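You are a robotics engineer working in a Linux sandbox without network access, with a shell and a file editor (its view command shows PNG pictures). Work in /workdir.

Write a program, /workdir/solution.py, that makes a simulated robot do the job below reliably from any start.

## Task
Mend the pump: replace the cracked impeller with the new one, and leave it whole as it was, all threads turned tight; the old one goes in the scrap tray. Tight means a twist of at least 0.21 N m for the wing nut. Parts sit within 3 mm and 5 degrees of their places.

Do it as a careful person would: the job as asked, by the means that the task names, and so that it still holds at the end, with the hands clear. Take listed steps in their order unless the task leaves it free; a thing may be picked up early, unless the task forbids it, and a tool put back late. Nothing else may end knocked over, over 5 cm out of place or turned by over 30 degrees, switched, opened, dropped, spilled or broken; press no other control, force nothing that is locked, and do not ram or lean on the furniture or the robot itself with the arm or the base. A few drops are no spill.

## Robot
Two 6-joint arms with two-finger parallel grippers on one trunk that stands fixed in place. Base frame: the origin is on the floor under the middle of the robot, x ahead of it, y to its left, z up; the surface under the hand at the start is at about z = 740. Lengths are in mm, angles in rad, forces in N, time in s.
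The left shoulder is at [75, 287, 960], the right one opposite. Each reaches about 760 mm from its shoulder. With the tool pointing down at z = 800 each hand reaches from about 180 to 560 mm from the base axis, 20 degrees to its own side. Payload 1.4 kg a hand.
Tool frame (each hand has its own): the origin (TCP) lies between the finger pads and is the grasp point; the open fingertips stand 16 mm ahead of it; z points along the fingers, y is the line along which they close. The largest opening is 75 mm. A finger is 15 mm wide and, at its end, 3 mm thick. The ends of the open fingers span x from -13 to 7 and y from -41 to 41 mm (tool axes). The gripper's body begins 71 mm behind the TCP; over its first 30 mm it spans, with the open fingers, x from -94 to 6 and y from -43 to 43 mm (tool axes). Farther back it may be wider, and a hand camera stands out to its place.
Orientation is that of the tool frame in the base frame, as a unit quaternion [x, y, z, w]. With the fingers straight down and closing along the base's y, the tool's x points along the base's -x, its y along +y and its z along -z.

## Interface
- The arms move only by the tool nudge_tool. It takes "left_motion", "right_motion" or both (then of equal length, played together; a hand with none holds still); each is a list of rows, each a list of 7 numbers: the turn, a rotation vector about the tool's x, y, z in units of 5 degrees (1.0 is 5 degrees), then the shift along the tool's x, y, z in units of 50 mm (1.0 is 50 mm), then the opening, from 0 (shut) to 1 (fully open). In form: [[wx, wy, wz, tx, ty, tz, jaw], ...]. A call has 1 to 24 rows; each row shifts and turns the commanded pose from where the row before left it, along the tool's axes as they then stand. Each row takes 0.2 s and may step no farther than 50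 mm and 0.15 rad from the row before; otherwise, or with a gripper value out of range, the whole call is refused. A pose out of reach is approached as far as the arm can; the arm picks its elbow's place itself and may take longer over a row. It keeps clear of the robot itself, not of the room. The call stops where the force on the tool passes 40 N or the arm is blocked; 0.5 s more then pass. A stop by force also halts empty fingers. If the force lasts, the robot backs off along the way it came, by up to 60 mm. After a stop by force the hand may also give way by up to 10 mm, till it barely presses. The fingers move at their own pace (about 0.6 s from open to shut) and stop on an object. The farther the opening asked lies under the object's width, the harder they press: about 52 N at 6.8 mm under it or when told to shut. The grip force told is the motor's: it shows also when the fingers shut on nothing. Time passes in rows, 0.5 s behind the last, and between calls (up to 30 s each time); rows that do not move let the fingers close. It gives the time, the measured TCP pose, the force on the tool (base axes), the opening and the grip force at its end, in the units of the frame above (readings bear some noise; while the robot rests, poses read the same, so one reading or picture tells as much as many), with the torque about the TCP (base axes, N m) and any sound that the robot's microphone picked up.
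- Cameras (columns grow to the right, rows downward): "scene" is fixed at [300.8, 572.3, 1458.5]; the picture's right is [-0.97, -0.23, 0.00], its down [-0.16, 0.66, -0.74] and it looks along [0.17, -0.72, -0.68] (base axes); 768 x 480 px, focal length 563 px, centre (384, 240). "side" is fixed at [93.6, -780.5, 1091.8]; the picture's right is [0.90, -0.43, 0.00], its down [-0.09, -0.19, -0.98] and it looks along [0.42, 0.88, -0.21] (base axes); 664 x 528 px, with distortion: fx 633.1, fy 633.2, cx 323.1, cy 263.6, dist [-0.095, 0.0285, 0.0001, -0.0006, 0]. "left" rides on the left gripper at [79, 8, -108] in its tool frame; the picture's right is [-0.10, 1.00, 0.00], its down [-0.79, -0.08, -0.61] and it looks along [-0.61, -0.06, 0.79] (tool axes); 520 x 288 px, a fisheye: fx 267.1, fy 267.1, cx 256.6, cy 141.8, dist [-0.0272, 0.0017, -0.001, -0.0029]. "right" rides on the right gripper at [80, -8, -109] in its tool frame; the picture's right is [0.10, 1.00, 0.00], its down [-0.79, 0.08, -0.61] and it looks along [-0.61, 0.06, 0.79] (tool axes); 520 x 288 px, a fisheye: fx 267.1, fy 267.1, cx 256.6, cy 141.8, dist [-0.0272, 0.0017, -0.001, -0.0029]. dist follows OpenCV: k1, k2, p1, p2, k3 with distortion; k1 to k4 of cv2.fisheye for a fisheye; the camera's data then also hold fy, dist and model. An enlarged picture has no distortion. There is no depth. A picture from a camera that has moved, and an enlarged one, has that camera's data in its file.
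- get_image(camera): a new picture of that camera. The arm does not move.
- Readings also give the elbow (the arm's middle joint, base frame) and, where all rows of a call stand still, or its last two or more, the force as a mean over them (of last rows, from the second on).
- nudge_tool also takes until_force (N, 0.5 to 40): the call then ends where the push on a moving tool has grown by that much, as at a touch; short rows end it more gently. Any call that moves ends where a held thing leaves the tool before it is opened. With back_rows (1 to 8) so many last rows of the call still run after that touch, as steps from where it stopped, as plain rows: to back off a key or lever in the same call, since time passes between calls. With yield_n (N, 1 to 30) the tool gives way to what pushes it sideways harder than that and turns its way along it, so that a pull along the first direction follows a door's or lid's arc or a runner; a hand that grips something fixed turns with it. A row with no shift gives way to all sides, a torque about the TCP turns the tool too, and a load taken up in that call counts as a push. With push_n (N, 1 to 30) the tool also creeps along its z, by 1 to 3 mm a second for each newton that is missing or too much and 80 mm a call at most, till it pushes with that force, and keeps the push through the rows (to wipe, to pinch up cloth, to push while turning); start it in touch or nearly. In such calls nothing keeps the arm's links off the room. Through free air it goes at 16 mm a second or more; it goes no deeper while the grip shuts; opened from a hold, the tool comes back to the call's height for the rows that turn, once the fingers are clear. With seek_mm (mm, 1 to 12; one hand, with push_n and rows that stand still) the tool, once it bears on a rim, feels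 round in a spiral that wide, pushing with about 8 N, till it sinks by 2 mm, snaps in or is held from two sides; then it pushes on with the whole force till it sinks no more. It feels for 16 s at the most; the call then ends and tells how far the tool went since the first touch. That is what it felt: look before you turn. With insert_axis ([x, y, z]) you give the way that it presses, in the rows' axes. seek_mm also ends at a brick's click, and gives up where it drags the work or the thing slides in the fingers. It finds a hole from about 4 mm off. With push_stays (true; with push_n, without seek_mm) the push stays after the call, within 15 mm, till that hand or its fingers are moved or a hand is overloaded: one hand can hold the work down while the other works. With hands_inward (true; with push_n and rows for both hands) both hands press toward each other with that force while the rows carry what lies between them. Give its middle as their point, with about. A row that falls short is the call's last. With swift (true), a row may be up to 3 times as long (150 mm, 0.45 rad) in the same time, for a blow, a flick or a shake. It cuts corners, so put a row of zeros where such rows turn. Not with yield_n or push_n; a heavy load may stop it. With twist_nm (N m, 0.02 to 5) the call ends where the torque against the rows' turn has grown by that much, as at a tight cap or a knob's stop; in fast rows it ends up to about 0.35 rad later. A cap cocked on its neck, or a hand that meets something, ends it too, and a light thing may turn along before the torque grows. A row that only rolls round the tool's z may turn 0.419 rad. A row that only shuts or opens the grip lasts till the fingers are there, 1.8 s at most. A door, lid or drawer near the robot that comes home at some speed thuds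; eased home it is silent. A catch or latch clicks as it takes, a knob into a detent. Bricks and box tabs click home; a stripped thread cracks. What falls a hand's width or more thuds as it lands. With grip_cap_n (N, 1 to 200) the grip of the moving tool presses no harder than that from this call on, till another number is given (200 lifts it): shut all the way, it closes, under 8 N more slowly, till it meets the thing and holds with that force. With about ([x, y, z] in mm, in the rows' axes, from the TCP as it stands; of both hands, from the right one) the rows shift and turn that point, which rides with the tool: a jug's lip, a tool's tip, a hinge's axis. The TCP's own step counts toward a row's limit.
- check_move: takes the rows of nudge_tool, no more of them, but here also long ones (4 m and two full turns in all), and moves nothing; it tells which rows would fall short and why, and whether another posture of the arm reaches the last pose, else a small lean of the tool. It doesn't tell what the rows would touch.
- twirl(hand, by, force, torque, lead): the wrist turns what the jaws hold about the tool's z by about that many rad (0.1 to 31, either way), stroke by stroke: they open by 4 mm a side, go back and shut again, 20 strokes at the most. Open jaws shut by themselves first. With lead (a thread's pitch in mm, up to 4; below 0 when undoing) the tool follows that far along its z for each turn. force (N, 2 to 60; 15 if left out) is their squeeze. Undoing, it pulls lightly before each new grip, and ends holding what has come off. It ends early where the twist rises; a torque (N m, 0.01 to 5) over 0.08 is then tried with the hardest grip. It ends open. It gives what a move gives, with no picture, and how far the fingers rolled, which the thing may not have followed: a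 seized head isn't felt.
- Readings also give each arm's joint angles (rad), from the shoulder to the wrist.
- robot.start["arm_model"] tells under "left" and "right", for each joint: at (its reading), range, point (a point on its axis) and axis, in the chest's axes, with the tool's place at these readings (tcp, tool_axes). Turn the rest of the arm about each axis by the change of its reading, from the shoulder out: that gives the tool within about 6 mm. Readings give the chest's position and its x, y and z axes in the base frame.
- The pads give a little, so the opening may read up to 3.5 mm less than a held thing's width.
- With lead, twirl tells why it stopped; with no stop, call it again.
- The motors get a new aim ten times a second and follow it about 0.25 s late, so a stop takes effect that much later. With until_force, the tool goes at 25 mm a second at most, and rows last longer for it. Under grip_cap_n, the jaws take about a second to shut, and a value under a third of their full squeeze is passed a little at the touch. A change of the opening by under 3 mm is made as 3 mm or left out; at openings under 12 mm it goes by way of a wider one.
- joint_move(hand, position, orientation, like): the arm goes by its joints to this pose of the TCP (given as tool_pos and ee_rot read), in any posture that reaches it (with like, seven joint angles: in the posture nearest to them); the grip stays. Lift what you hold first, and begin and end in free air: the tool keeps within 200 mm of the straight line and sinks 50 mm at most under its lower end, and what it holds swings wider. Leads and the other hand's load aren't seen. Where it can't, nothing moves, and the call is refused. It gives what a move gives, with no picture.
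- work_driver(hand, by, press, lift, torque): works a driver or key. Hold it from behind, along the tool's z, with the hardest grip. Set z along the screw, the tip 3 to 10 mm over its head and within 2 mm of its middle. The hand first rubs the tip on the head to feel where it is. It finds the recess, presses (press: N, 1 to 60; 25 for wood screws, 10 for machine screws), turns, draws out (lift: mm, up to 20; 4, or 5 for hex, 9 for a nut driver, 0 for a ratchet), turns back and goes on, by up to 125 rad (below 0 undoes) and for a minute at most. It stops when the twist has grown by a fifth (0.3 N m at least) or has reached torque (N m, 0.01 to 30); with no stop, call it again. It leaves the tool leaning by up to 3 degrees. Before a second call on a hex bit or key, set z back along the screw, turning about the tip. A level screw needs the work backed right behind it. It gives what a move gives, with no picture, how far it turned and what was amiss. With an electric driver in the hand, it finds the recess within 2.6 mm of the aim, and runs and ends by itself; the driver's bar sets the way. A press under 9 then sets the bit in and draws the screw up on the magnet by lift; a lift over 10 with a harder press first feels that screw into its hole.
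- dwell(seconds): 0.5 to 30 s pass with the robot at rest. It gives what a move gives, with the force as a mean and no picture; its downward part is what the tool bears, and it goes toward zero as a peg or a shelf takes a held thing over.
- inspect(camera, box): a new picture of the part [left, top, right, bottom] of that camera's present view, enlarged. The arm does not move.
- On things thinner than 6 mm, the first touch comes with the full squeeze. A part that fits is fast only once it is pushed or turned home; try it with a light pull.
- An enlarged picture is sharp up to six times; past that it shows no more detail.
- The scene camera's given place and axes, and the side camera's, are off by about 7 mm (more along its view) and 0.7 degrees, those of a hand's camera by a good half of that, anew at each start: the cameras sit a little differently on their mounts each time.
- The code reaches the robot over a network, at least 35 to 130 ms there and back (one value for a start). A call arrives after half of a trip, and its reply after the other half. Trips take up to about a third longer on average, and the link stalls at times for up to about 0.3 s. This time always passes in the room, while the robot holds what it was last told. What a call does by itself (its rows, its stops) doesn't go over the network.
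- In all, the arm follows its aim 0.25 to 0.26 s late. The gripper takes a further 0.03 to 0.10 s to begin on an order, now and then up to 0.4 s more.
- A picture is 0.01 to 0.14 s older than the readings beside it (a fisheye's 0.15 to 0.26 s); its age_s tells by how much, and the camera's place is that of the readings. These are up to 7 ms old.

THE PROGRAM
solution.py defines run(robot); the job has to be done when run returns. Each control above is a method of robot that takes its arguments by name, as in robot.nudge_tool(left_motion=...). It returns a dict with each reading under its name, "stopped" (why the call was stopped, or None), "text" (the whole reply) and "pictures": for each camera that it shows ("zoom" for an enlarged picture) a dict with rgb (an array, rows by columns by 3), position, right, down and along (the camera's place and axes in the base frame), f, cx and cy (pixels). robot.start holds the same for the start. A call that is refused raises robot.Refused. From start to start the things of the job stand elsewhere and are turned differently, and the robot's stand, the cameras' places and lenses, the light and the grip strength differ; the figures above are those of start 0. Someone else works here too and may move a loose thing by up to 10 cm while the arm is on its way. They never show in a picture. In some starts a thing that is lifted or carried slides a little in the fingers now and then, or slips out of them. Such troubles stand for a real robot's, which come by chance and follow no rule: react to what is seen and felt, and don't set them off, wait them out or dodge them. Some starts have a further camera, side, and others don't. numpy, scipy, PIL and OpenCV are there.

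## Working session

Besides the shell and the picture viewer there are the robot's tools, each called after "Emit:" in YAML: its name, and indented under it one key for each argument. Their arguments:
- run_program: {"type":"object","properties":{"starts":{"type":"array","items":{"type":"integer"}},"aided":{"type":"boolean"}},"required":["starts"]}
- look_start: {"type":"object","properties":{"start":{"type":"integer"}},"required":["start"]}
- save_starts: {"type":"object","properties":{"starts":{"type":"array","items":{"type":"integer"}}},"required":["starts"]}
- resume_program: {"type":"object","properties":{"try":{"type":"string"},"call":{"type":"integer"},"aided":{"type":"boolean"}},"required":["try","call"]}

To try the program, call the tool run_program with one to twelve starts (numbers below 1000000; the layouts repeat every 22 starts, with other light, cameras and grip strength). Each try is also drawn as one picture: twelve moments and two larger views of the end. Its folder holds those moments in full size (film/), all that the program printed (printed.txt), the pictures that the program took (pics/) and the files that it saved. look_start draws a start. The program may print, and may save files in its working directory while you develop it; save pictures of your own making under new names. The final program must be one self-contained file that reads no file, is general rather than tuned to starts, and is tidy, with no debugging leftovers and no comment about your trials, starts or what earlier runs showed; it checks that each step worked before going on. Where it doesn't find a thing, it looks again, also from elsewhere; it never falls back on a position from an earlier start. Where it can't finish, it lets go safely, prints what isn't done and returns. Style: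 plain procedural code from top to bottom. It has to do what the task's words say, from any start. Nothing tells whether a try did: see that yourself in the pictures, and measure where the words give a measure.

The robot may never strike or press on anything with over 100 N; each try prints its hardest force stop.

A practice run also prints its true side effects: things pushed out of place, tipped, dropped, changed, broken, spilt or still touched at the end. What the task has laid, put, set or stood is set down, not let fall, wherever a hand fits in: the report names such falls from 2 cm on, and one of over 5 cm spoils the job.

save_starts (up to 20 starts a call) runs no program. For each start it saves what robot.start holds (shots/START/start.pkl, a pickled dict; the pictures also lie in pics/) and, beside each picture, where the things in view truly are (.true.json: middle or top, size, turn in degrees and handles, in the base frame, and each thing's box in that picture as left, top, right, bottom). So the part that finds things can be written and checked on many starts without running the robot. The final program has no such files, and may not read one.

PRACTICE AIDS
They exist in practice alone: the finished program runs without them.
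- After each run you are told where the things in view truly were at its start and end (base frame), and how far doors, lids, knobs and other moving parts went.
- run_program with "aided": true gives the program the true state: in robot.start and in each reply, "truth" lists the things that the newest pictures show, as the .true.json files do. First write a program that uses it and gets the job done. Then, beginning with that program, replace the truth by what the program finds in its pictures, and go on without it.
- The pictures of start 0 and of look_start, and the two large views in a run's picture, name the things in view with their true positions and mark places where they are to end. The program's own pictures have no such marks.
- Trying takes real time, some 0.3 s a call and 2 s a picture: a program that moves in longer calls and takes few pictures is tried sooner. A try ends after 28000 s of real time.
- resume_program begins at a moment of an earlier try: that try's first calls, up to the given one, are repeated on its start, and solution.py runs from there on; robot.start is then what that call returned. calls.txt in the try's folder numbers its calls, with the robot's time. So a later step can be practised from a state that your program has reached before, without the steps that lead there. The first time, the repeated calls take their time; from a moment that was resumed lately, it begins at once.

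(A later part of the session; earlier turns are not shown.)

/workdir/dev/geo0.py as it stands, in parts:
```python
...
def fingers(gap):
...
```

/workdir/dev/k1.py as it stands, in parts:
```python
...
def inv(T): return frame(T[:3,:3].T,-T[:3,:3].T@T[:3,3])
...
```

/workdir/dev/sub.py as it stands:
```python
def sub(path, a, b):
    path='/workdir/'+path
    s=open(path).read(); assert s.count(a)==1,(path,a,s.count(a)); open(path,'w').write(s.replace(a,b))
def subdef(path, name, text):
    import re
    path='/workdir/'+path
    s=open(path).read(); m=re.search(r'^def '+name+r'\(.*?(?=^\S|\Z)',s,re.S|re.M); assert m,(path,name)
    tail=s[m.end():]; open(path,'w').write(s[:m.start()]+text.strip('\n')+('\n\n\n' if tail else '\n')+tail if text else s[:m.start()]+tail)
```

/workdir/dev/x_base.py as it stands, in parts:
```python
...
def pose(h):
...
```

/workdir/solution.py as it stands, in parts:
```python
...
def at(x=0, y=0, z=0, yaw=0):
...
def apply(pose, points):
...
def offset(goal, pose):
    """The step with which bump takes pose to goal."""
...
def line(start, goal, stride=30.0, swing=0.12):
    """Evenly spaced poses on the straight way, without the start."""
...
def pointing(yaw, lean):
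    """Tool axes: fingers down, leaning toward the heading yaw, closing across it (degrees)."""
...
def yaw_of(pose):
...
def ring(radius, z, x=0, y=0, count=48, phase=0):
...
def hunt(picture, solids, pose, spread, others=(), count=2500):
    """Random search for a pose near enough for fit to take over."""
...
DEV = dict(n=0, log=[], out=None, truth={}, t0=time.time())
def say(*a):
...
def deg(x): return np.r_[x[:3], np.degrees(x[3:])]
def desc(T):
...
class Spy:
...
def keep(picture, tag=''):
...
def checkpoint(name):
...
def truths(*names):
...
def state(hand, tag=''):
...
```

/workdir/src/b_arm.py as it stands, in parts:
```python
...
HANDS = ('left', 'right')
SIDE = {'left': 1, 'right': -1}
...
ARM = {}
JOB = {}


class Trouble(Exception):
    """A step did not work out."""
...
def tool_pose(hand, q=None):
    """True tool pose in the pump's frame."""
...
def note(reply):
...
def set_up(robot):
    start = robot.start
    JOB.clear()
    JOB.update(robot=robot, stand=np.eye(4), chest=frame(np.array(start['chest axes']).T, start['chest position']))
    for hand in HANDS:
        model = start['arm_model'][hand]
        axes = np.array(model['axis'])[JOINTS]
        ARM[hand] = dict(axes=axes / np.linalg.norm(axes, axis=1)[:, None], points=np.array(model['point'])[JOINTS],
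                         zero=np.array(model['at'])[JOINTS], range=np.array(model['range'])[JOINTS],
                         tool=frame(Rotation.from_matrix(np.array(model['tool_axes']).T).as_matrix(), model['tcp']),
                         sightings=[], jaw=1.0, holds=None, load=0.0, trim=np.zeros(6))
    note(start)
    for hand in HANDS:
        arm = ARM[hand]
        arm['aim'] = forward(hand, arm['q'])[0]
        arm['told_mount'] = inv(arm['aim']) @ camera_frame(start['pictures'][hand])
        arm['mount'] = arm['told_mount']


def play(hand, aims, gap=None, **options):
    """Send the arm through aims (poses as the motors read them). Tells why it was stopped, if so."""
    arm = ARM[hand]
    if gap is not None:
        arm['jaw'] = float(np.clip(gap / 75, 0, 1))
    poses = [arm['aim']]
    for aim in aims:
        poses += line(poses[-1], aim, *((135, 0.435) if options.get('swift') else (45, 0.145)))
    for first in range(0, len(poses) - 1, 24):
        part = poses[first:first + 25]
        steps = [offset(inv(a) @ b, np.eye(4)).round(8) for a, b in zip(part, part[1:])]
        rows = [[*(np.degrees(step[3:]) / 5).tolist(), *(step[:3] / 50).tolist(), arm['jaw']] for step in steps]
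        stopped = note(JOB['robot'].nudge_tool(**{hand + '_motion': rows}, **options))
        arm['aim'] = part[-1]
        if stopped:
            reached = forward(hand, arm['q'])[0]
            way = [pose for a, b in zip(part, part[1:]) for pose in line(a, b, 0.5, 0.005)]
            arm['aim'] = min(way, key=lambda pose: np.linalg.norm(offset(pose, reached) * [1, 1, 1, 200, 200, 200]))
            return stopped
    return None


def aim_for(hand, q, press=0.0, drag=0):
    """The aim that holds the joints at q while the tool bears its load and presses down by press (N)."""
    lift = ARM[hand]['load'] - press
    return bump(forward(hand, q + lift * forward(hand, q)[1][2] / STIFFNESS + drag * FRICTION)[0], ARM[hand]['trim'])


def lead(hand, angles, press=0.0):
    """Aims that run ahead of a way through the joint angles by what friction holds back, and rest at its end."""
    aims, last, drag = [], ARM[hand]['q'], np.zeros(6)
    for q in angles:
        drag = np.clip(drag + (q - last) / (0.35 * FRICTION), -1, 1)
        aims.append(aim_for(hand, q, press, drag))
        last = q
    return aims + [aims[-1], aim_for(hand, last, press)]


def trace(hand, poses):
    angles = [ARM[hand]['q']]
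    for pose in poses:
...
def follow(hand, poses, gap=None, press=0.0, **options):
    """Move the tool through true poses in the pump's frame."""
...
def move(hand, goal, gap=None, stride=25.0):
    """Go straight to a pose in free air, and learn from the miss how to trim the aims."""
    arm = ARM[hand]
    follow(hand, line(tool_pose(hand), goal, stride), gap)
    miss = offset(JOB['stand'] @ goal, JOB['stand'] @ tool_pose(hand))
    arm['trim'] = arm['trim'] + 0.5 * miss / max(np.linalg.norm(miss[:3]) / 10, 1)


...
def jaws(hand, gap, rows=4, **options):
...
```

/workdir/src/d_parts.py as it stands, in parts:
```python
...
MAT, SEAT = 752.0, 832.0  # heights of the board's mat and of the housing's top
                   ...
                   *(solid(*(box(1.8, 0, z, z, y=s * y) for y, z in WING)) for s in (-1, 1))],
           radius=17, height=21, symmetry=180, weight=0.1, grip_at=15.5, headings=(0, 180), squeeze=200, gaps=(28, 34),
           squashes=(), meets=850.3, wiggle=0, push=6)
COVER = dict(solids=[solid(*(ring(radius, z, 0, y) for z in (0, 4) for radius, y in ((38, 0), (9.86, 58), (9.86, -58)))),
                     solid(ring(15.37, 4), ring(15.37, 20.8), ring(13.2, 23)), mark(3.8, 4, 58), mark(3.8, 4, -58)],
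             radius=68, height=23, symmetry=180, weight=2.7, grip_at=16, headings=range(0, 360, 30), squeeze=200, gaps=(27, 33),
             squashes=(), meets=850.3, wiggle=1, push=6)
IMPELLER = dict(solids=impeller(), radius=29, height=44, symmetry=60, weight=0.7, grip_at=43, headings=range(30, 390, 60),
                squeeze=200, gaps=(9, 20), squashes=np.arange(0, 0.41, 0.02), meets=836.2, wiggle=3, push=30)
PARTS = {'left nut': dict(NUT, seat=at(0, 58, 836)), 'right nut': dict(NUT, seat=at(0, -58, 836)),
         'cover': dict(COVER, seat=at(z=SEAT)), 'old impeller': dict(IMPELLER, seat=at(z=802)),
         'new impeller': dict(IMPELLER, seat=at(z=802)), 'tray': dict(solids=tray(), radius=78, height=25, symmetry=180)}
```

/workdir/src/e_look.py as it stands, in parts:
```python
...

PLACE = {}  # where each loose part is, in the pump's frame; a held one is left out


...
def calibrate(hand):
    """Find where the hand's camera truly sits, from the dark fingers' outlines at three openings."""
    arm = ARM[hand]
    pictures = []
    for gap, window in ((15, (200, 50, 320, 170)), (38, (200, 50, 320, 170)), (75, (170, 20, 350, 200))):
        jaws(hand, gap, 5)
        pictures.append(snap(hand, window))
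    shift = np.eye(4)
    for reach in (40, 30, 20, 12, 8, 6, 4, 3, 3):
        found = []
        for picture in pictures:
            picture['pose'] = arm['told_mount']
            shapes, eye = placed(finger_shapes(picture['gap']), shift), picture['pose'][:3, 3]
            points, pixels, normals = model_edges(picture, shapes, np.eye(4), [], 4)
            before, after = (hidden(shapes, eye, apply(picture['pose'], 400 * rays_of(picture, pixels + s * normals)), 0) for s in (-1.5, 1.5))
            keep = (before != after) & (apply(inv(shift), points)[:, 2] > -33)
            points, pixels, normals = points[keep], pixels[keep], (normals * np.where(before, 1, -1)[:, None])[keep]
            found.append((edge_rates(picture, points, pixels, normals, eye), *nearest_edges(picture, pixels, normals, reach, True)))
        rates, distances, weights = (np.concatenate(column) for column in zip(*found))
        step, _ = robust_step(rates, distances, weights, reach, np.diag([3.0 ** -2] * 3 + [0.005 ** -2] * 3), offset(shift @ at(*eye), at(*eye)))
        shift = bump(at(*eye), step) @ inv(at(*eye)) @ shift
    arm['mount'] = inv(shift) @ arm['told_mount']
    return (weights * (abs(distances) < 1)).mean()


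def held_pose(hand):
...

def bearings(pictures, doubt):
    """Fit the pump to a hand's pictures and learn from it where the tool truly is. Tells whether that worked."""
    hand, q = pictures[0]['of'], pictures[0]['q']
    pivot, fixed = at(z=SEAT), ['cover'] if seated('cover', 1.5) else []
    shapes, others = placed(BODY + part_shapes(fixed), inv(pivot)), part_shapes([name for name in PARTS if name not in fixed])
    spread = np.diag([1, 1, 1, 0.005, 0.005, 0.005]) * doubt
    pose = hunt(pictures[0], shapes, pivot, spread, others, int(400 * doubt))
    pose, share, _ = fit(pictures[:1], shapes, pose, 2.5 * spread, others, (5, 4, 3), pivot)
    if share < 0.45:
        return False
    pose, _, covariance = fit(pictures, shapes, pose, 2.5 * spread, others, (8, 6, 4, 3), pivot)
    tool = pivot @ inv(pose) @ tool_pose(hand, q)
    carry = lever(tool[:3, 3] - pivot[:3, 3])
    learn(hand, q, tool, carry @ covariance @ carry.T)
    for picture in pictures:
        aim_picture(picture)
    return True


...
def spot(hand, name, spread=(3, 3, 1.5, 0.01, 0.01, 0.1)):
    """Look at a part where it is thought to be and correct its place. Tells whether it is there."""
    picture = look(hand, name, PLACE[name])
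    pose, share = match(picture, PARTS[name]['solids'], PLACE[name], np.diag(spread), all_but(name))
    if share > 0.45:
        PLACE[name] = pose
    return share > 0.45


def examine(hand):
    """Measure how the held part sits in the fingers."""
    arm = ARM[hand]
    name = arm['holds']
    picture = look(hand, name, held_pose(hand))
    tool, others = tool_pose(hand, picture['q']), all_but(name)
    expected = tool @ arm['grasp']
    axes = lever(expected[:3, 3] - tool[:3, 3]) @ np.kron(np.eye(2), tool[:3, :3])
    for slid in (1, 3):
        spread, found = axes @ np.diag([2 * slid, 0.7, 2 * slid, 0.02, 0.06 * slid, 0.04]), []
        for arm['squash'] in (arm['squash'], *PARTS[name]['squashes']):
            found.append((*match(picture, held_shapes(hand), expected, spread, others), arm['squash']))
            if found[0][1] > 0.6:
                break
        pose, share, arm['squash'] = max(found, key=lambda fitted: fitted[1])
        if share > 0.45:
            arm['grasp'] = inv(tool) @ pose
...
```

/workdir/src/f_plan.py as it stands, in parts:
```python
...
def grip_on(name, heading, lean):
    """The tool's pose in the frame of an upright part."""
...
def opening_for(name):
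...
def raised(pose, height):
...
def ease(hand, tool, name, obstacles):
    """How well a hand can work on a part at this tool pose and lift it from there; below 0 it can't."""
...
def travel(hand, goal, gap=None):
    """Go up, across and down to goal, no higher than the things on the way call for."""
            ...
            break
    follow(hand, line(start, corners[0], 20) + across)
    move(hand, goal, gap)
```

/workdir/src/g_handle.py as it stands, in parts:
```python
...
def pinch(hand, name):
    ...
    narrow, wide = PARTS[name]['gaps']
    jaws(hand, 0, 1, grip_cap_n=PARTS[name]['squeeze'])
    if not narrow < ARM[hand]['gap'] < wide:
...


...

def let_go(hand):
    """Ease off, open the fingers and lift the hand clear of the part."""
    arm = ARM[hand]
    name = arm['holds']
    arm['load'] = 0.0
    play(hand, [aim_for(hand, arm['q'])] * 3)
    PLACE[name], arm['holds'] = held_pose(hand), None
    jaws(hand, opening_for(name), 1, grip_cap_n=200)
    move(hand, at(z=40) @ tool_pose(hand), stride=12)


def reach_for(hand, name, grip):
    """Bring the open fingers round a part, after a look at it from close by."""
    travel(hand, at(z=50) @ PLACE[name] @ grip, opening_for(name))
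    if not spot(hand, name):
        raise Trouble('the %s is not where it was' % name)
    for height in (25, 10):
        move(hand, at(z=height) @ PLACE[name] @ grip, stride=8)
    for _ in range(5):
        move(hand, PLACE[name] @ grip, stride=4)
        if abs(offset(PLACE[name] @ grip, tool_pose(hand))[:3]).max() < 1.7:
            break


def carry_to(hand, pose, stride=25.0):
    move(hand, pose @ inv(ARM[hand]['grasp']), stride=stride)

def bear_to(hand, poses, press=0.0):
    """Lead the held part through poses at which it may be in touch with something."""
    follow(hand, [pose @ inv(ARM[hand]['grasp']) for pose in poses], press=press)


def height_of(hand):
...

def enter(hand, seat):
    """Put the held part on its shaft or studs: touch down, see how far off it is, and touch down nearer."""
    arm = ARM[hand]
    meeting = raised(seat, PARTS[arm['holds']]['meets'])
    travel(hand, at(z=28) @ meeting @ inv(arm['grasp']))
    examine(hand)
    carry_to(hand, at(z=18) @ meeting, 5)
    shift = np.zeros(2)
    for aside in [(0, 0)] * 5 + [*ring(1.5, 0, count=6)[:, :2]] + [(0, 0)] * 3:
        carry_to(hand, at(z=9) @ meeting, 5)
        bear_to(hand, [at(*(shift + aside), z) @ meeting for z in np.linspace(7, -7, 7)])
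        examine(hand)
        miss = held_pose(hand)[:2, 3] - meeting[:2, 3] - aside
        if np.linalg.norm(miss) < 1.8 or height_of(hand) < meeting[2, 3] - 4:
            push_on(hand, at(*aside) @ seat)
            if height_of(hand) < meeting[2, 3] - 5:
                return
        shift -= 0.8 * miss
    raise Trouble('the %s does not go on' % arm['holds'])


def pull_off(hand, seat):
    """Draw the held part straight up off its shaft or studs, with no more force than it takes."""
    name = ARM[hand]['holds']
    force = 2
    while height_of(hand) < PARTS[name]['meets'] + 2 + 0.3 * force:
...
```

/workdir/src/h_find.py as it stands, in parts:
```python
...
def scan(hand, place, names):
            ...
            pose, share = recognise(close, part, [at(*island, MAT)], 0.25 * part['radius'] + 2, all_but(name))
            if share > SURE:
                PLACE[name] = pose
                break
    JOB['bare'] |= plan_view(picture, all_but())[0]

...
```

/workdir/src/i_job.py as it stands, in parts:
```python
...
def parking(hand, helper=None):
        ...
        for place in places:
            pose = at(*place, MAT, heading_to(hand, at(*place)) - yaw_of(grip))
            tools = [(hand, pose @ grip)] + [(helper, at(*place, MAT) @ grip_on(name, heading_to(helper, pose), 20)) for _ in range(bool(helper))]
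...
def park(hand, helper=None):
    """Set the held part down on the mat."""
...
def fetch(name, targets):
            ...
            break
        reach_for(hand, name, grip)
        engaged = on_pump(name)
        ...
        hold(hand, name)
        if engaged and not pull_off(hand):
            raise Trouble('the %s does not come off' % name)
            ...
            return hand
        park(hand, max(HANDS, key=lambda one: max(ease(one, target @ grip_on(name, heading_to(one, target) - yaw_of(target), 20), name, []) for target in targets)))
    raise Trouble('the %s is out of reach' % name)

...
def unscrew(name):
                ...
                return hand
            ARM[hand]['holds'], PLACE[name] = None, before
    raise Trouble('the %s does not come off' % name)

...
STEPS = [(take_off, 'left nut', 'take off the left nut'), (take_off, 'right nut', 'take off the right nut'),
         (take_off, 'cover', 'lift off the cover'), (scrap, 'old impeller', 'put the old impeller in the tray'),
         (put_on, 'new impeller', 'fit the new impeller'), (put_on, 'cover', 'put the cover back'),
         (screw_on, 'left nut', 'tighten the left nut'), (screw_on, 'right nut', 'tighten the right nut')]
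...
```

```bash
cd /workdir && grep -h -B2 -A2 "joint_move" runs/0[12]*/solution.py | cut -c1-300 | head -12; cat dev/k1.py | head -5; grep -h "calibrate" -B3 runs/008_start0/solution.py | tail -12 | cut -c1-200
python3 - <<'E'
import sys; sys.path.insert(0,'dev')
from sub import *
subdef('src/b_arm.py','play','''
def play(hand, aims, gap=None, **options):
    """Send the arm through aims (poses as the motors read them). Tells why it was stopped, if so."""
    arm = ARM[hand]
    if gap is not None:
        arm['jaw'] = float(np.clip(gap / 75, 0, 1))
    poses = [arm['aim']]
    for aim in aims:
        poses += line(poses[-1], aim, *((135, 0.435) if options.get('swift') else (45, 0.145)))
    for first in range(0, len(poses) - 1, 24):
        part = poses[first:first + 25]
        steps = [offset(inv(a) @ b, np.eye(4)).round(8) for a, b in zip(part, part[1:])]
        rows = [[*(np.degrees(step[3:]) / 5).tolist(), *(step[:3] / 50).tolist(), arm['jaw']] for step in steps]
        stopped = note(JOB['robot'].nudge_tool(**{hand + '_motion': rows}, **options))
        arm['aim'] = part[-1]
        if stopped:
            arm.update(aim=aim_for(hand, arm['q']), adrift=True)
        if arm['holds'] and arm['gap'] < 2:
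            raise Trouble('the %s slipped out of the fingers' % release(hand))
        if stopped:
            return stopped
    return None


def release(hand):
    """Note that the held part stays behind. Gives its name."""
    arm = ARM[hand]
    name = arm['holds']
    PLACE[name] = tool_pose(hand) @ arm['grasp']
    arm.update(holds=None, load=0.0)
    return name


def settle(hand):
    """After a stop the aim is known only roughly: in free air, give the arm a new one outright."""
    arm = ARM[hand]
    if arm['adrift']:
        aim, like = aim_for(hand, arm['q']), np.insert(arm['q'], 2, 0)
        note(JOB['robot'].joint_move(hand=hand, position=aim[:3, 3].tolist(), like=like.tolist(),
                                     orientation=Rotation.from_matrix(aim[:3, :3]).as_quat().tolist()))
        arm.update(aim=aim, adrift=False)
''')
sub('src/b_arm.py',"load=0.0, trim=np.zeros(6))","load=0.0, trim=np.zeros(6), adrift=False)")
sub('src/b_arm.py',"JOB = {}\n","JOB = {}\nPLACE = {}  # where each loose part is, in the pump's frame; a held one is left out\n")
sub('src/e_look.py',"PLACE = {}  # where each loose part is, in the pump's frame; a held one is left out\n","SURE = 0.45  # the share of a thing's edges that must be found in a picture\n")
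sub('src/b_arm.py',"stand=np.eye(4), chest","stand=at(430), chest")
sub('src/b_arm.py',"    follow(hand, line(tool_pose(hand), goal, stride), gap)\n","    if follow(hand, line(tool_pose(hand), goal, stride), gap):\n        raise Trouble('something is in the %s hand\\'s way' % hand)\n")
subdef('src/b_arm.py','swing','')
sub('src/d_parts.py',"squashes=(), meets=850.3, wiggle=0, push=6)","squashes=(), meets=850.3, wiggle=0, push=6, pull=8, stops=(0, 3, 6, 14), rests_at=6)")
sub('src/d_parts.py',"squashes=(), meets=850.3, wiggle=1, push=6)","squashes=(), meets=850.3, wiggle=1, push=6, pull=30, stops=(0, 6, 12, 18), rests_at=0)")
sub('src/d_parts.py',"meets=836.2, wiggle=3, push=30)","meets=836.2, wiggle=3, push=30,\n                pull=36, stops=(0, 7, 14, 21, 28, 34), rests_at=0)\nNUTS = ('left nut', 'right nut')")
sub('src/e_look.py','''    pictures = []
    for gap, window''','''    move(hand, inv(JOB['stand']) @ at(330, SIDE[hand] * 250, 900) @ pointing(0, 0))
    pictures = []
    for gap, window''')
sub('src/e_look.py','''    return (weights * (abs(distances) < 1)).mean()
''','''    move(hand, at(z=70) @ tool_pose(hand))
''')
sub('src/e_look.py','''def bearings(pictures, doubt):''','''def over_seat(name, pose, margin=0.0):
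    """Whether a part at pose is down on its shaft or studs, or within margin of touching them."""
    return 'seat' in PARTS[name] and np.linalg.norm(offset(pose, PARTS[name]['seat'])[:2]) < 8 and pose[2, 3] < PARTS[name]['meets'] + margin


def on_pump(name):
    return name in PLACE and over_seat(name, PLACE[name], 3)


def bearings(pictures, doubt, guess=np.eye(4)):''')
sub('src/e_look.py',"pose = hunt(pictures[0], shapes, pivot, spread, others, int(400 * doubt))","pose = hunt(pictures[0], shapes, guess @ pivot, spread, others, int(400 * doubt))")
sub('src/e_look.py',"others, (5, 4, 3), pivot)\n    if share < 0.45:","others, (5, 4, 3), guess @ pivot)\n    if share < SURE:")
sub('src/e_look.py',"(8, 6, 4, 3), pivot)","(8, 6, 4, 3), guess @ pivot)")
sub('src/e_look.py',"    if share > 0.45:\n        PLACE[name] = pose\n    return share > 0.45","    if share > SURE:\n        PLACE[name] = pose\n    return share > SURE")
sub('src/e_look.py','"""Measure how the held part sits in the fingers."""','"""Measure how the held part sits in the fingers. Tells whether that worked."""')
sub('src/e_look.py',"""        if share > 0.45:
            arm['grasp'] = inv(tool) @ pose
            return
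    raise Trouble('the %s does not sit in the fingers as it should' % name)""","""        if share > SURE:
            arm['grasp'] = inv(tool) @ pose
            return True
    return False""")
subdef('src/f_plan.py','heading_to','''
def shoulder(hand):
    return apply(inv(JOB['stand']) @ JOB['chest'], ARM[hand]['points'][0])[:2]


def heading_to(hand, pose):
    """The heading from a hand's shoulder to a pose."""
    x, y = pose[:2, 3] - shoulder(hand)
    return np.degrees(np.arctan2(y, x))
''')
sub('src/f_plan.py',"""    follow(hand, line(start, corners[0], 20) + across)
    move(hand, goal, gap)
""","""    if follow(hand, line(start, corners[0], 20) + across):
        raise Trouble('something is in the %s hand\\'s way' % hand)
    settle(hand)
    move(hand, goal, gap)


def rest(hand):
    \"\"\"Take a hand up and back to its own side.\"\"\"
    goal = inv(JOB['stand']) @ at(260, SIDE[hand] * 370, 990) @ pointing(0, 0)
    if np.linalg.norm(offset(goal, tool_pose(hand))[:3]) > 60:
        travel(hand, goal)


def make_way(hand):
    rest(other_than(hand))


def other_than(hand):
    return HANDS[1 - HANDS.index(hand)]
""")
subdef('src/g_handle.py','let_go','''
def let_go(hand):
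    """Ease off, open the fingers and lift the hand clear of the part."""
    arm = ARM[hand]
    arm['load'] = 0.0
    play(hand, [aim_for(hand, arm['q'])] * 3)
    jaws(hand, opening_for(release(hand)), 1)
    move(hand, at(z=40) @ tool_pose(hand), stride=12)
''')
subdef('src/g_handle.py','reach_for','''
def reach_for(hand, name, grip):
    """Bring the open fingers round a part, with looks at it from ever closer by."""
    make_way(hand)
    travel(hand, at(z=55) @ PLACE[name] @ grip, opening_for(name))
    for heights in ((24,), (10,)):
        if not spot(hand, name):
            raise Trouble('the %s is not where it was' % name)
        for height in heights:
            move(hand, at(z=height) @ PLACE[name] @ grip, stride=8)
    for _ in range(5):
        move(hand, PLACE[name] @ grip, stride=4)
        if abs(offset(PLACE[name] @ grip, tool_pose(hand))[:3]).max() < 1.7:
            break
'''.replace("for heights in ((24,), (10,)):","for height in (24, 10):").replace("        for height in heights:\n    ",""))
sub('src/g_handle.py',"    jaws(hand, 0, 1, grip_cap_n=PARTS[name]['squeeze'])","    jaws(hand, 0, 1)")
sub('src/d_parts.py',"headings=(0, 180), squeeze=200,","headings=(0, 180),")
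sub('src/d_parts.py',"headings=range(0, 360, 30), squeeze=200,","headings=range(0, 360, 30),")
sub('src/d_parts.py',"squeeze=200, gaps=(9, 20)","gaps=(9, 20)")
sub('src/g_handle.py',"    follow(hand, [pose @ inv(ARM[hand]['grasp']) for pose in poses], press=press)","    return follow(hand, [pose @ inv(ARM[hand]['grasp']) for pose in poses], press=press)")
subdef('src/g_handle.py','push_on','''
def push_on(hand, seat, most):
    """Push the held part down as far as it goes, with a slight wiggle and no more force than it takes."""
    part = PARTS[ARM[hand]['holds']]
    force = 2
    while force <= most:
        before = height_of(hand)
        below = raised(seat, before - 4)
        wiggle = [at(np.cos(a), np.sin(a)) @ below @ at(yaw=part['wiggle'] * np.sin(a)) for a in np.arange(6) * np.pi / 3]
        if bear_to(hand, (wiggle if before > part['meets'] - 4 and force < 12 else []) + [below], force):
            return
        went = before - height_of(hand)
        if went < 3 and height_of(hand) < seat[2, 3] - 0.15 * force:
            most = min(most, force + 4)
        force += 4 if went < 3 else -2 if went > 10 and force > 2 else 0
    bear_to(hand, [raised(seat, height_of(hand) + 0.25 * most - 2)] * 2, 1)


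def miss_of(hand, meeting):
    """How far the held part is off its shaft or studs, seen from above. While it rests on them its height is known."""
    foot, eye = held_pose(hand)[:3, 3], (tool_pose(hand) @ ARM[hand]['mount'])[:3, 3]
    if abs(foot[2] - meeting[2, 3]) < 2.5:
        foot = foot + (foot - eye) * np.clip(meeting[2, 3] - foot[2], -1, 1.5) / (foot[2] - eye[2])
    return foot[:2] - meeting[:2, 3]
''')
subdef('src/g_handle.py','enter','''
def enter(hand, seat):
    """Put the held part on its shaft or studs: touch down, see how far off it is, and touch down nearer."""
    arm, name = ARM[hand], ARM[hand]['holds']
    meeting, push = raised(seat, PARTS[name]['meets']), PARTS[name]['push']
    travel(hand, at(z=28) @ meeting @ inv(arm['grasp']))
    if not examine(hand):
        raise Trouble('the %s does not sit in the fingers as it should' % name)
    carry_to(hand, at(z=18) @ meeting, 5)
    shift = np.zeros(2)
    for aside in [(0, 0)] * 5 + [*ring(1.5, 0, count=6)[:, :2]] + [(0, 0)] * 3:
        carry_to(hand, at(z=9) @ meeting, 5)
        bear_to(hand, [at(*(shift + aside), z) @ meeting for z in np.linspace(7, -7, 7)])
        if not examine(hand):
            raise Trouble('the %s does not sit in the fingers as it should' % name)
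        miss = miss_of(hand, meeting) - aside
        if np.linalg.norm(miss) < 2.2 or height_of(hand) < meeting[2, 3] - 4:
            push_on(hand, at(*aside) @ seat, 6)
            if push > 6 and (height_of(hand) < meeting[2, 3] - 4 or np.linalg.norm(miss) < 1):
                push_on(hand, at(*aside) @ seat, push)
            if height_of(hand) < meeting[2, 3] - 5:
                return
        shift -= 0.8 * miss
    raise Trouble('the %s does not go on' % name)
''')
subdef('src/g_handle.py','pull_off','''
def pull_off(hand):
    """Draw the held part straight up off its shaft or studs, with no more force than it takes. Tells whether it came."""
    part = PARTS[ARM[hand]['holds']]
    seat = at(*part['seat'][:3, 3], yaw_of(held_pose(hand)))
    force = 2
    while height_of(hand) < part['meets'] + 2 + 0.3 * force:
        before = height_of(hand)
        if force > part['pull'] or bear_to(hand, [raised(seat, before + rise) for rise in (3, 6)], -force):
            bear_to(hand, [raised(seat, height_of(hand) - 0.25 * force)] * 2)
            return False
        went = height_of(hand) - before
        force += 3 if went < 3 else -2 if went > 8 and force > 2 else 0
    return True
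''')
sub('src/i_job.py',"""        park(hand, max(HANDS, key=lambda one: max(ease(one, target @ grip_on(name, heading_to(one, target) - yaw_of(target), 20), name, []) for target in targets)))
""","""        park(hand, min(HANDS, key=lambda one: np.linalg.norm(targets[0][:2, 3] - shoulder(one))))
""")
sub('src/i_job.py',"            ARM[hand]['holds'], PLACE[name] = None, before\n","            PLACE[release(hand)] = before\n")
E
cat > dev/common_x.py <<'E'
def tr(*n): say([(t[0], t[1], t[2].get('yaw'), t[2].get('tilt'), t[2].get('foot_top_z')) for t in truths(*n)])
def spied(name, after, before=None):
    inner = globals()[name]
    def outer(*a, **k):
        if before: before(*a, **k)
        try: r = inner(*a, **k)
        except Trouble as e:
            if not getattr(e, 'told', 0): e.told = 1; say('!!', name, e); [state(h) for h in HANDS if h in [x for x in a if isinstance(x, str)]]
            raise
        after(r, *a, **k); return r
    globals()[name] = outer
def true_of(name, pose):
    if not DEV.get('last'): return ''
    key = {'ld': 'cracked', 'ew': 'new', 'ov': 'cover', 'ef': 'nut', 'ig': 'nut', 'ra': 'tray'}[name[1:3]]
    for t in DEV['last']:
        if t['name'] == 'pump body' and 'centre' in t: DEV['pump'] = np.array(t['centre']) * [1, 1, 0]
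    o = DEV.get('pump', np.zeros(3))
    c = [(np.array(t[1]) - o, t[2].get('yaw'), t[2].get('tilt'), t[2].get('foot_top_z')) for t in truths(key) if t[1]]
    return ('true', min(c, key=lambda x: np.hypot(*(x[0] - pose[:3, 3])[:2]))) if c else ''
def _fit(r, pictures, solids, pose, *a, **k): DEV['fit'] = r
spied('fit', _fit)
spied('snap', lambda r, h, w=None: DEV.setdefault('snaps', []).append((DEV['n'], r)))
def flush_snaps():
    n = DEV['n']
    for DEV['n'], p in DEV.pop('snaps', []): keep(p, 'z' if p.get('model') != 'fisheye' else 'w')
    DEV['n'] = n
spied('bearings', lambda r, ps, doubt, *a: (say('bearings', r, doubt, DEV['fit'][1], deg(offset(DEV['fit'][0], at(z=SEAT)))), flush_snaps()))
def _match(r, p, s, pose, *a): DEV.setdefault('m', []).append((round(float(r[1]), 2), desc(r[0]), deg(offset(r[0], pose)).round(1)))
def _best(*a, end=''): m = DEV.pop('m', None) or [(0,)]; say(*a, len(m), *max(m, key=lambda x: x[0]), end)
spied('match', _match); spied('spot', lambda r, h, n, *a: _best('spot', n, r, end=true_of(n, PLACE[n])))
spied('examine', lambda r, h: _best('examine', r, ARM[h]['squash'], ARM[h]['gap'], end=true_of(ARM[h]['holds'], held_pose(h))))
spied('recognise', lambda r, p, part, poses, *a: (say('recognise r', part['radius'], poses[0][:2, 3].round(), r[1], desc(r[0])), flush_snaps()))
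spied('carry_to', lambda r, h, pose, *a: say('carry err', offset(held_pose(h), pose)[:3].round(1), 'trim', ARM[h]['trim'][:3].round(1)))
spied('bear_to', lambda r, h, poses, press=0: say('bear', press, desc(held_pose(h)), 'F', ARM[h]['force'].round(), ARM[h]['gap']))
spied('miss_of', lambda r, *a: say('miss', r))
spied('pinch', lambda r, h, n: state(h, 'pinch ' + n) if 'nut' not in n or not on_pump(n) else 0)
spied('stroke', lambda r, h, n, g, m, y, e, *a: say('stroke', round(y), round(e), 'read', desc(tool_pose(h)), 'Tz', ARM[h]['torque'][2], 'F', ARM[h]['force'].round(), ARM[h]['gap'], ARM[h]['grip']))
spied('let_go', lambda r, h: state(h, 'let go'))
spied('travel', lambda r, h, goal, *a, **k: say('travel', h, desc(tool_pose(h)), 'err', offset(tool_pose(h), goal)[:3].round(1), ARM[h]['gap']))
spied('best_way', lambda r, n, *a: say('way', n, r and r[0], r and desc(r[1])))
spied('stroke_plan', lambda r, n: say('plan', n, r[0], desc(r[1]), r[2]))
spied('parking', lambda r, h, *a: say('parking', a, desc(r)))
spied('anchor', lambda r, p: say('anchor', desc(JOB['stand'])))
spied('enter', lambda r, h, *a: say('== entered', desc(held_pose(h))))
spied('calibrate', lambda r, h: say('mount', h, deg(offset(ARM[h]['mount'], ARM[h]['told_mount']))))
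spied('survey', lambda r: (say('== survey', [(n, desc(PLACE[n]), true_of(n, PLACE[n])) for n in ('tray', 'new impeller') if n in PLACE]), cv2.imwrite(f"bare{DEV['n']}.png", JOB['bare'] * np.uint8(255)), checkpoint(f"s{DEV['n']}")))
for _n in ('move', 'play', 'reach_for', 'regrip', 'come_to_nut', 'do_up', 'unscrew', 'park', 'fetch', 'set_down', 'find', 'find_pump', 'look'): spied(_n, lambda *a, **k: 0)
def _done(r, step, name): say('== done', step.__name__, name, 't', DEV['reply'].get('time')); checkpoint(f"{DEV['n']}")
spied('attempt', _done)
spied('free_hands', lambda r: 0, lambda: say('== free hands'))
def print(*a): say('== PRINT', *a); builtins.print(*a)
real_run = run
def run(robot):
    try: real_run(Spy(robot))
    except Exception:
        import traceback; say(traceback.format_exc()); raise
    finally: flush_snaps()
    say('== end', DEV['reply'].get('time'))
E
cat > dev/x_survey.py <<'E'
del STEPS[:]
E
./build.sh dev/common_x.py dev/x_survey.py && echo ok
```

```text
        play(h, [at(z=z) @ a['aim'] for z in (15, 30, 45, 60)]); say('aim-read', deg(offset(a['aim'], forward(h, a['q'])[0]))); state(h, 'up')
        goal = forward(h, joints_for(h, at(z=50) @ T @ grip))[0]
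        note(robot.joint_move(hand=h, position=goal[:3, 3].tolist(), orientation=Rotation.from_matrix(goal[:3, :3]).as_quat().tolist(), like=DEV['reply'][h + '_joint angles']))
        a['aim'] = goal; say('joint_move aim-read', deg(offset(a['aim'], forward(h, a['q'])[0])), DEV['reply']['time'])
        spot(h, name, (1, 1, 4, .01, .01, .05)); tr('new')
        if trial == 2: break
import numpy as np, cv2, pickle, sys
from scipy.spatial.transform import Rotation as Rot
np.set_printoptions(precision=1,suppress=True,linewidth=200)
JOINTS=[0,1,3,4,5,6]
def turn(v): return Rot.from_rotvec(v).as_matrix()
    return snap(hand, [column - half, row - half, column + half, row + half])


def calibrate(hand):
--
    for hand in HANDS:
        swing(hand, joints_for(hand, inv(JOB['stand']) @ at(330, SIDE[hand] * 250, 900) @ pointing(0, 0)))
    for hand in HANDS:
        say('calibrate', hand, calibrate(hand), deg(offset(ARM[hand]['mount'], ARM[hand]['told_mount'])))
ok
```

Emit:
run_program:
  starts: [1,3,14,15]
  aided: true

```text
start 1: the program crashed; ended at 10 s after 8 calls; force stops 0; side effects: none; picture: runs/023_start1/film.png
truly, at the start (base frame, mm): new impeller middle [388.0, 210.0, 774.0], turned -165.0 degrees; pump cover middle [405.0, 50.0, 843.0], turned -90.0 degrees; wing nut middle [405.0, 108.0, 846.0], turned -90.0 degrees; wing nut middle [405.0, -8.0, 846.0], turned -90.0 degrees; scrap tray top [475.0, -180.0, 756.0], turned -90.0 degrees; pump body middle [405.0, 50.0, 801.0], turned -90.0 degrees; pump work board middle [405.0, 50.0, 750.0], turned -90.0 degrees; scrap tray middle [475.0, -180.0, 764.0], turned -90.0 degrees
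truly, at the end (base frame, mm): new impeller middle [388.0, 210.0, 774.0], turned -165.0 degrees; pump cover middle [405.0, 50.0, 843.0], turned -90.0 degrees; wing nut middle [405.0, 108.0, 846.0], turned -90.0 degrees; wing nut middle [405.0, -8.0, 846.0], turned -90.0 degrees; scrap tray top [475.0, -180.0, 756.0], turned -90.0 degrees; pump body middle [405.0, 50.0, 801.0], turned -90.0 degrees; pump work board middle [405.0, 50.0, 750.0], turned -90.0 degrees; scrap tray middle [475.0, -180.0, 764.0], turned -90.0 degrees
Traceback (most recent call last):
  File "solution.py", line 1527, in run
    try: real_run(Spy(robot))
         ~~~~~~~~^^^^^^^^^^^^
  File "solution.py", line 1412, in run
    calibrate(hand)
    ~~~~~~~~~^^^^^^
  File "solution.py", line 1483, in outer
    after(r, *a, **k); return r
    ~~~~~^^^^^^^^^^^^
  File "solution.py", line 1518, in <lambda>
    spied('calibrate', lambda r, h: say('mount', h, deg(offset(ARM[h]['mount'], ARM[h]['told_mount']))))
                                    ~~~^^^^^^^^^^^^^^^^^^^^^^^^^^^^^^^^^^^^^^^^^^^^^^^^^^^^^^^^^^^^^^^^
  File "solution.py", line 1432, in say
    print(f"#{DEV['n']}|{time.time()-DEV['t0']:.0f}s", *[round(float(x), 2) if isinstance(x, (float, np.floating)) else x for x in a], file=DEV['out'], flush=True)
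    ~~~~~^^^^^^^^^^^^^^^^^^^^^^^^^^^^^^^^^^^^^^^^^^^^^^^^^^^^^^^^^^^^^^^^^^^^^^^^^^^^^^^^^^^^^^^^^^^^^^^^^^^^^^^^^^^^^^^^^^^^^^^^^^^^^^^^^^^^^^^^^^^^^^^^^^^^^^^^^^
TypeError: print() got an unexpected keyword argument 'file'

During handling of the above exception, another exception occurred:

Traceback (most recent call last):
  File "solution.py", line 1529, in run
    import traceback; say(traceback.format_exc()); raise
                      ~~~^^^^^^^^^^^^^^^^^^^^^^^^
  File "solution.py", line 1432, in say
    print(f"#{DEV['n']}|{time.time()-DEV['t0']:.0f}s", *[round(float(x), 2) if isinstance(x, (float, np.floating)) else x for x in a], file=DEV['out'], flush=True)
    ~~~~~^^^^^^^^^^^^^^^^^^^^^^^^^^^^^^^^^^^^^^^^^^^^^^^^^^^^^^^^^^^^^^^^^^^^^^^^^^^^^^^^^^^^^^^^^^^^^^^^^^^^^^^^^^^^^^^^^^^^^^^^^^^^^^^^^^^^^^^^^^^^^^^^^^^^^^^^^^
TypeError: print() got an unexpected keyword argument 'file'

start 3: the program crashed; ended at 11 s after 8 calls; force stops 0; side effects: none; picture: runs/023_start3/film.png
truly, at the start (base frame, mm): new impeller middle [359.0, 81.0, 774.0], turned 114.0 degrees; pump cover middle [405.0, -100.0, 843.0], turned -90.0 degrees; wing nut middle [405.0, -42.0, 846.0], turned -90.0 degrees; wing nut middle [405.0, -158.0, 846.0], turned -90.0 degrees; scrap tray top [475.0, -330.0, 756.0], turned -90.0 degrees; pump body middle [405.0, -100.0, 801.0], turned -90.0 degrees; scrap tray middle [475.0, -330.0, 764.0], turned -90.0 degrees; pump work board middle [405.0, -100.0, 750.0], turned -90.0 degrees; pump leaflet middle [692.0, -191.0, 873.0], turned -87.0 degrees
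truly, at the end (base frame, mm): new impeller middle [359.0, 81.0, 774.0], turned 114.0 degrees; pump cover middle [405.0, -100.0, 843.0], turned -90.0 degrees; wing nut middle [405.0, -42.0, 846.0], turned -90.0 degrees; wing nut middle [405.0, -158.0, 846.0], turned -90.0 degrees; scrap tray top [475.0, -330.0, 756.0], turned -90.0 degrees; pump body middle [405.0, -100.0, 801.0], turned -90.0 degrees; scrap tray middle [475.0, -330.0, 764.0], turned -90.0 degrees; pump work board middle [405.0, -100.0, 750.0], turned -90.0 degrees; pump leaflet middle [692.0, -191.0, 873.0], turned -87.0 degrees
Traceback (most recent call last):
  File "solution.py", line 1527, in run
    try: real_run(Spy(robot))
         ~~~~~~~~^^^^^^^^^^^^
  File "solution.py", line 1412, in run
    calibrate(hand)
    ~~~~~~~~~^^^^^^
  File "solution.py", line 1483, in outer
    after(r, *a, **k); return r
    ~~~~~^^^^^^^^^^^^
  File "solution.py", line 1518, in <lambda>
    spied('calibrate', lambda r, h: say('mount', h, deg(offset(ARM[h]['mount'], ARM[h]['told_mount']))))
                                    ~~~^^^^^^^^^^^^^^^^^^^^^^^^^^^^^^^^^^^^^^^^^^^^^^^^^^^^^^^^^^^^^^^^
  File "solution.py", line 1432, in say
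    print(f"#{DEV['n']}|{time.time()-DEV['t0']:.0f}s", *[round(float(x), 2) if isinstance(x, (float, np.floating)) else x for x in a], file=DEV['out'], flush=True)
    ~~~~~^^^^^^^^^^^^^^^^^^^^^^^^^^^^^^^^^^^^^^^^^^^^^^^^^^^^^^^^^^^^^^^^^^^^^^^^^^^^^^^^^^^^^^^^^^^^^^^^^^^^^^^^^^^^^^^^^^^^^^^^^^^^^^^^^^^^^^^^^^^^^^^^^^^^^^^^^^
TypeError: print() got an unexpected keyword argument 'file'

During handling of the above exception, another exception occurred:

Traceback (most recent call last):
  File "solution.py", line 1529, in run
    import traceback; say(traceback.format_exc()); raise
                      ~~~^^^^^^^^^^^^^^^^^^^^^^^^
  File "solution.py", line 1432, in say
    print(f"#{DEV['n']}|{time.time()-DEV['t0']:.0f}s", *[round(float(x), 2) if isinstance(x, (float, np.floating)) else x for x in a], file=DEV['out'], flush=True)
    ~~~~~^^^^^^^^^^^^^^^^^^^^^^^^^^^^^^^^^^^^^^^^^^^^^^^^^^^^^^^^^^^^^^^^^^^^^^^^^^^^^^^^^^^^^^^^^^^^^^^^^^^^^^^^^^^^^^^^^^^^^^^^^^^^^^^^^^^^^^^^^^^^^^^^^^^^^^^^^^
TypeError: print() got an unexpected keyword argument 'file'

start 14: the program crashed; ended at 10 s after 8 calls; force stops 0; side effects: none; picture: runs/023_start14/film.png
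truly, at the start (base frame, mm): new impeller middle [491.0, 291.0, 774.0], turned -116.0 degrees; pump cover middle [505.0, 100.0, 843.0], turned -90.0 degrees; wing nut middle [505.0, 158.0, 846.0], turned -90.0 degrees; wing nut middle [505.0, 42.0, 846.0], turned -90.0 degrees; scrap tray top [575.0, -130.0, 756.0], turned -90.0 degrees; pump body middle [505.0, 100.0, 801.0], turned -90.0 degrees; pump work board middle [505.0, 100.0, 750.0], turned -90.0 degrees; scrap tray middle [575.0, -130.0, 764.0], turned -90.0 degrees
truly, at the end (base frame, mm): new impeller middle [491.0, 291.0, 774.0], turned -116.0 degrees; pump cover middle [505.0, 100.0, 843.0], turned -90.0 degrees; wing nut middle [505.0, 158.0, 846.0], turned -90.0 degrees; wing nut middle [505.0, 42.0, 846.0], turned -90.0 degrees; scrap tray top [575.0, -130.0, 756.0], turned -90.0 degrees; pump body middle [505.0, 100.0, 801.0], turned -90.0 degrees; pump work board middle [505.0, 100.0, 750.0], turned -90.0 degrees; scrap tray middle [575.0, -130.0, 764.0], turned -90.0 degrees
Traceback (most recent call last):
  File "solution.py", line 1527, in run
    try: real_run(Spy(robot))
         ~~~~~~~~^^^^^^^^^^^^
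  File "solution.py", line 1412, in run
    calibrate(hand)
    ~~~~~~~~~^^^^^^
  File "solution.py", line 1483, in outer
    after(r, *a, **k); return r
    ~~~~~^^^^^^^^^^^^
  File "solution.py", line 1518, in <lambda>
    spied('calibrate', lambda r, h: say('mount', h, deg(offset(ARM[h]['mount'], ARM[h]['told_mount']))))
                                    ~~~^^^^^^^^^^^^^^^^^^^^^^^^^^^^^^^^^^^^^^^^^^^^^^^^^^^^^^^^^^^^^^^^
  File "solution.py", line 1432, in say
    print(f"#{DEV['n']}|{time.time()-DEV['t0']:.0f}s", *[round(float(x), 2) if isinstance(x, (float, np.floating)) else x for x in a], file=DEV['out'], flush=True)
    ~~~~~^^^^^^^^^^^^^^^^^^^^^^^^^^^^^^^^^^^^^^^^^^^^^^^^^^^^^^^^^^^^^^^^^^^^^^^^^^^^^^^^^^^^^^^^^^^^^^^^^^^^^^^^^^^^^^^^^^^^^^^^^^^^^^^^^^^^^^^^^^^^^^^^^^^^^^^^^^
TypeError: print() got an unexpected keyword argument 'file'

During handling of the above exception, another exception occurred:

Traceback (most recent call last):
  File "solution.py", line 1529, in run
    import traceback; say(traceback.format_exc()); raise
                      ~~~^^^^^^^^^^^^^^^^^^^^^^^^
  File "solution.py", line 1432, in say
    print(f"#{DEV['n']}|{time.time()-DEV['t0']:.0f}s", *[round(float(x), 2) if isinstance(x, (float, np.floating)) else x for x in a], file=DEV['out'], flush=True)
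    ~~~~~^^^^^^^^^^^^^^^^^^^^^^^^^^^^^^^^^^^^^^^^^^^^^^^^^^^^^^^^^^^^^^^^^^^^^^^^^^^^^^^^^^^^^^^^^^^^^^^^^^^^^^^^^^^^^^^^^^^^^^^^^^^^^^^^^^^^^^^^^^^^^^^^^^^^^^^^^^
TypeError: print() got an unexpected keyword argument 'file'

start 15: the program crashed; ended at 10 s after 8 calls; force stops 0; side effects: none; picture: runs/023_start15/film.png
truly, at the start (base frame, mm): new impeller middle [419.0, 34.0, 774.0], turned 81.0 degrees; pump cover middle [455.0, -100.0, 843.0], turned -90.0 degrees; wing nut middle [455.0, -42.0, 846.0], turned -90.0 degrees; wing nut middle [455.0, -158.0, 846.0], turned -90.0 degrees; scrap tray top [525.0, -330.0, 756.0], turned -90.0 degrees; pump body middle [455.0, -100.0, 801.0], turned -90.0 degrees; pump work board middle [455.0, -100.0, 750.0], turned -90.0 degrees; scrap tray middle [525.0, -330.0, 764.0], turned -90.0 degrees
truly, at the end (base frame, mm): new impeller middle [419.0, 34.0, 774.0], turned 81.0 degrees; pump cover middle [455.0, -100.0, 843.0], turned -90.0 degrees; wing nut middle [455.0, -42.0, 846.0], turned -90.0 degrees; wing nut middle [455.0, -158.0, 846.0], turned -90.0 degrees; scrap tray top [525.0, -330.0, 756.0], turned -90.0 degrees; pump body middle [455.0, -100.0, 801.0], turned -90.0 degrees; pump work board middle [455.0, -100.0, 750.0], turned -90.0 degrees; scrap tray middle [525.0, -330.0, 764.0], turned -90.0 degrees
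Traceback (most recent call last):
  File "solution.py", line 1527, in run
    try: real_run(Spy(robot))
         ~~~~~~~~^^^^^^^^^^^^
  File "solution.py", line 1412, in run
    calibrate(hand)
    ~~~~~~~~~^^^^^^
  File "solution.py", line 1483, in outer
    after(r, *a, **k); return r
    ~~~~~^^^^^^^^^^^^
  File "solution.py", line 1518, in <lambda>
    spied('calibrate', lambda r, h: say('mount', h, deg(offset(ARM[h]['mount'], ARM[h]['told_mount']))))
                                    ~~~^^^^^^^^^^^^^^^^^^^^^^^^^^^^^^^^^^^^^^^^^^^^^^^^^^^^^^^^^^^^^^^^
  File "solution.py", line 1432, in say
    print(f"#{DEV['n']}|{time.time()-DEV['t0']:.0f}s", *[round(float(x), 2) if isinstance(x, (float, np.floating)) else x for x in a], file=DEV['out'], flush=True)
    ~~~~~^^^^^^^^^^^^^^^^^^^^^^^^^^^^^^^^^^^^^^^^^^^^^^^^^^^^^^^^^^^^^^^^^^^^^^^^^^^^^^^^^^^^^^^^^^^^^^^^^^^^^^^^^^^^^^^^^^^^^^^^^^^^^^^^^^^^^^^^^^^^^^^^^^^^^^^^^^
TypeError: print() got an unexpected keyword argument 'file'

During handling of the above exception, another exception occurred:

Traceback (most recent call last):
  File "solution.py", line 1529, in run
    import traceback; say(traceback.format_exc()); raise
                      ~~~^^^^^^^^^^^^^^^^^^^^^^^^
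  File "solution.py", line 1432, in say
    print(f"#{DEV['n']}|{time.time()-DEV['t0']:.0f}s", *[round(float(x), 2) if isinstance(x, (float, np.floating)) else x for x in a], file=DEV['out'], flush=True)
    ~~~~~^^^^^^^^^^^^^^^^^^^^^^^^^^^^^^^^^^^^^^^^^^^^^^^^^^^^^^^^^^^^^^^^^^^^^^^^^^^^^^^^^^^^^^^^^^^^^^^^^^^^^^^^^^^^^^^^^^^^^^^^^^^^^^^^^^^^^^^^^^^^^^^^^^^^^^^^^^
TypeError: print() got an unexpected keyword argument 'file'
```

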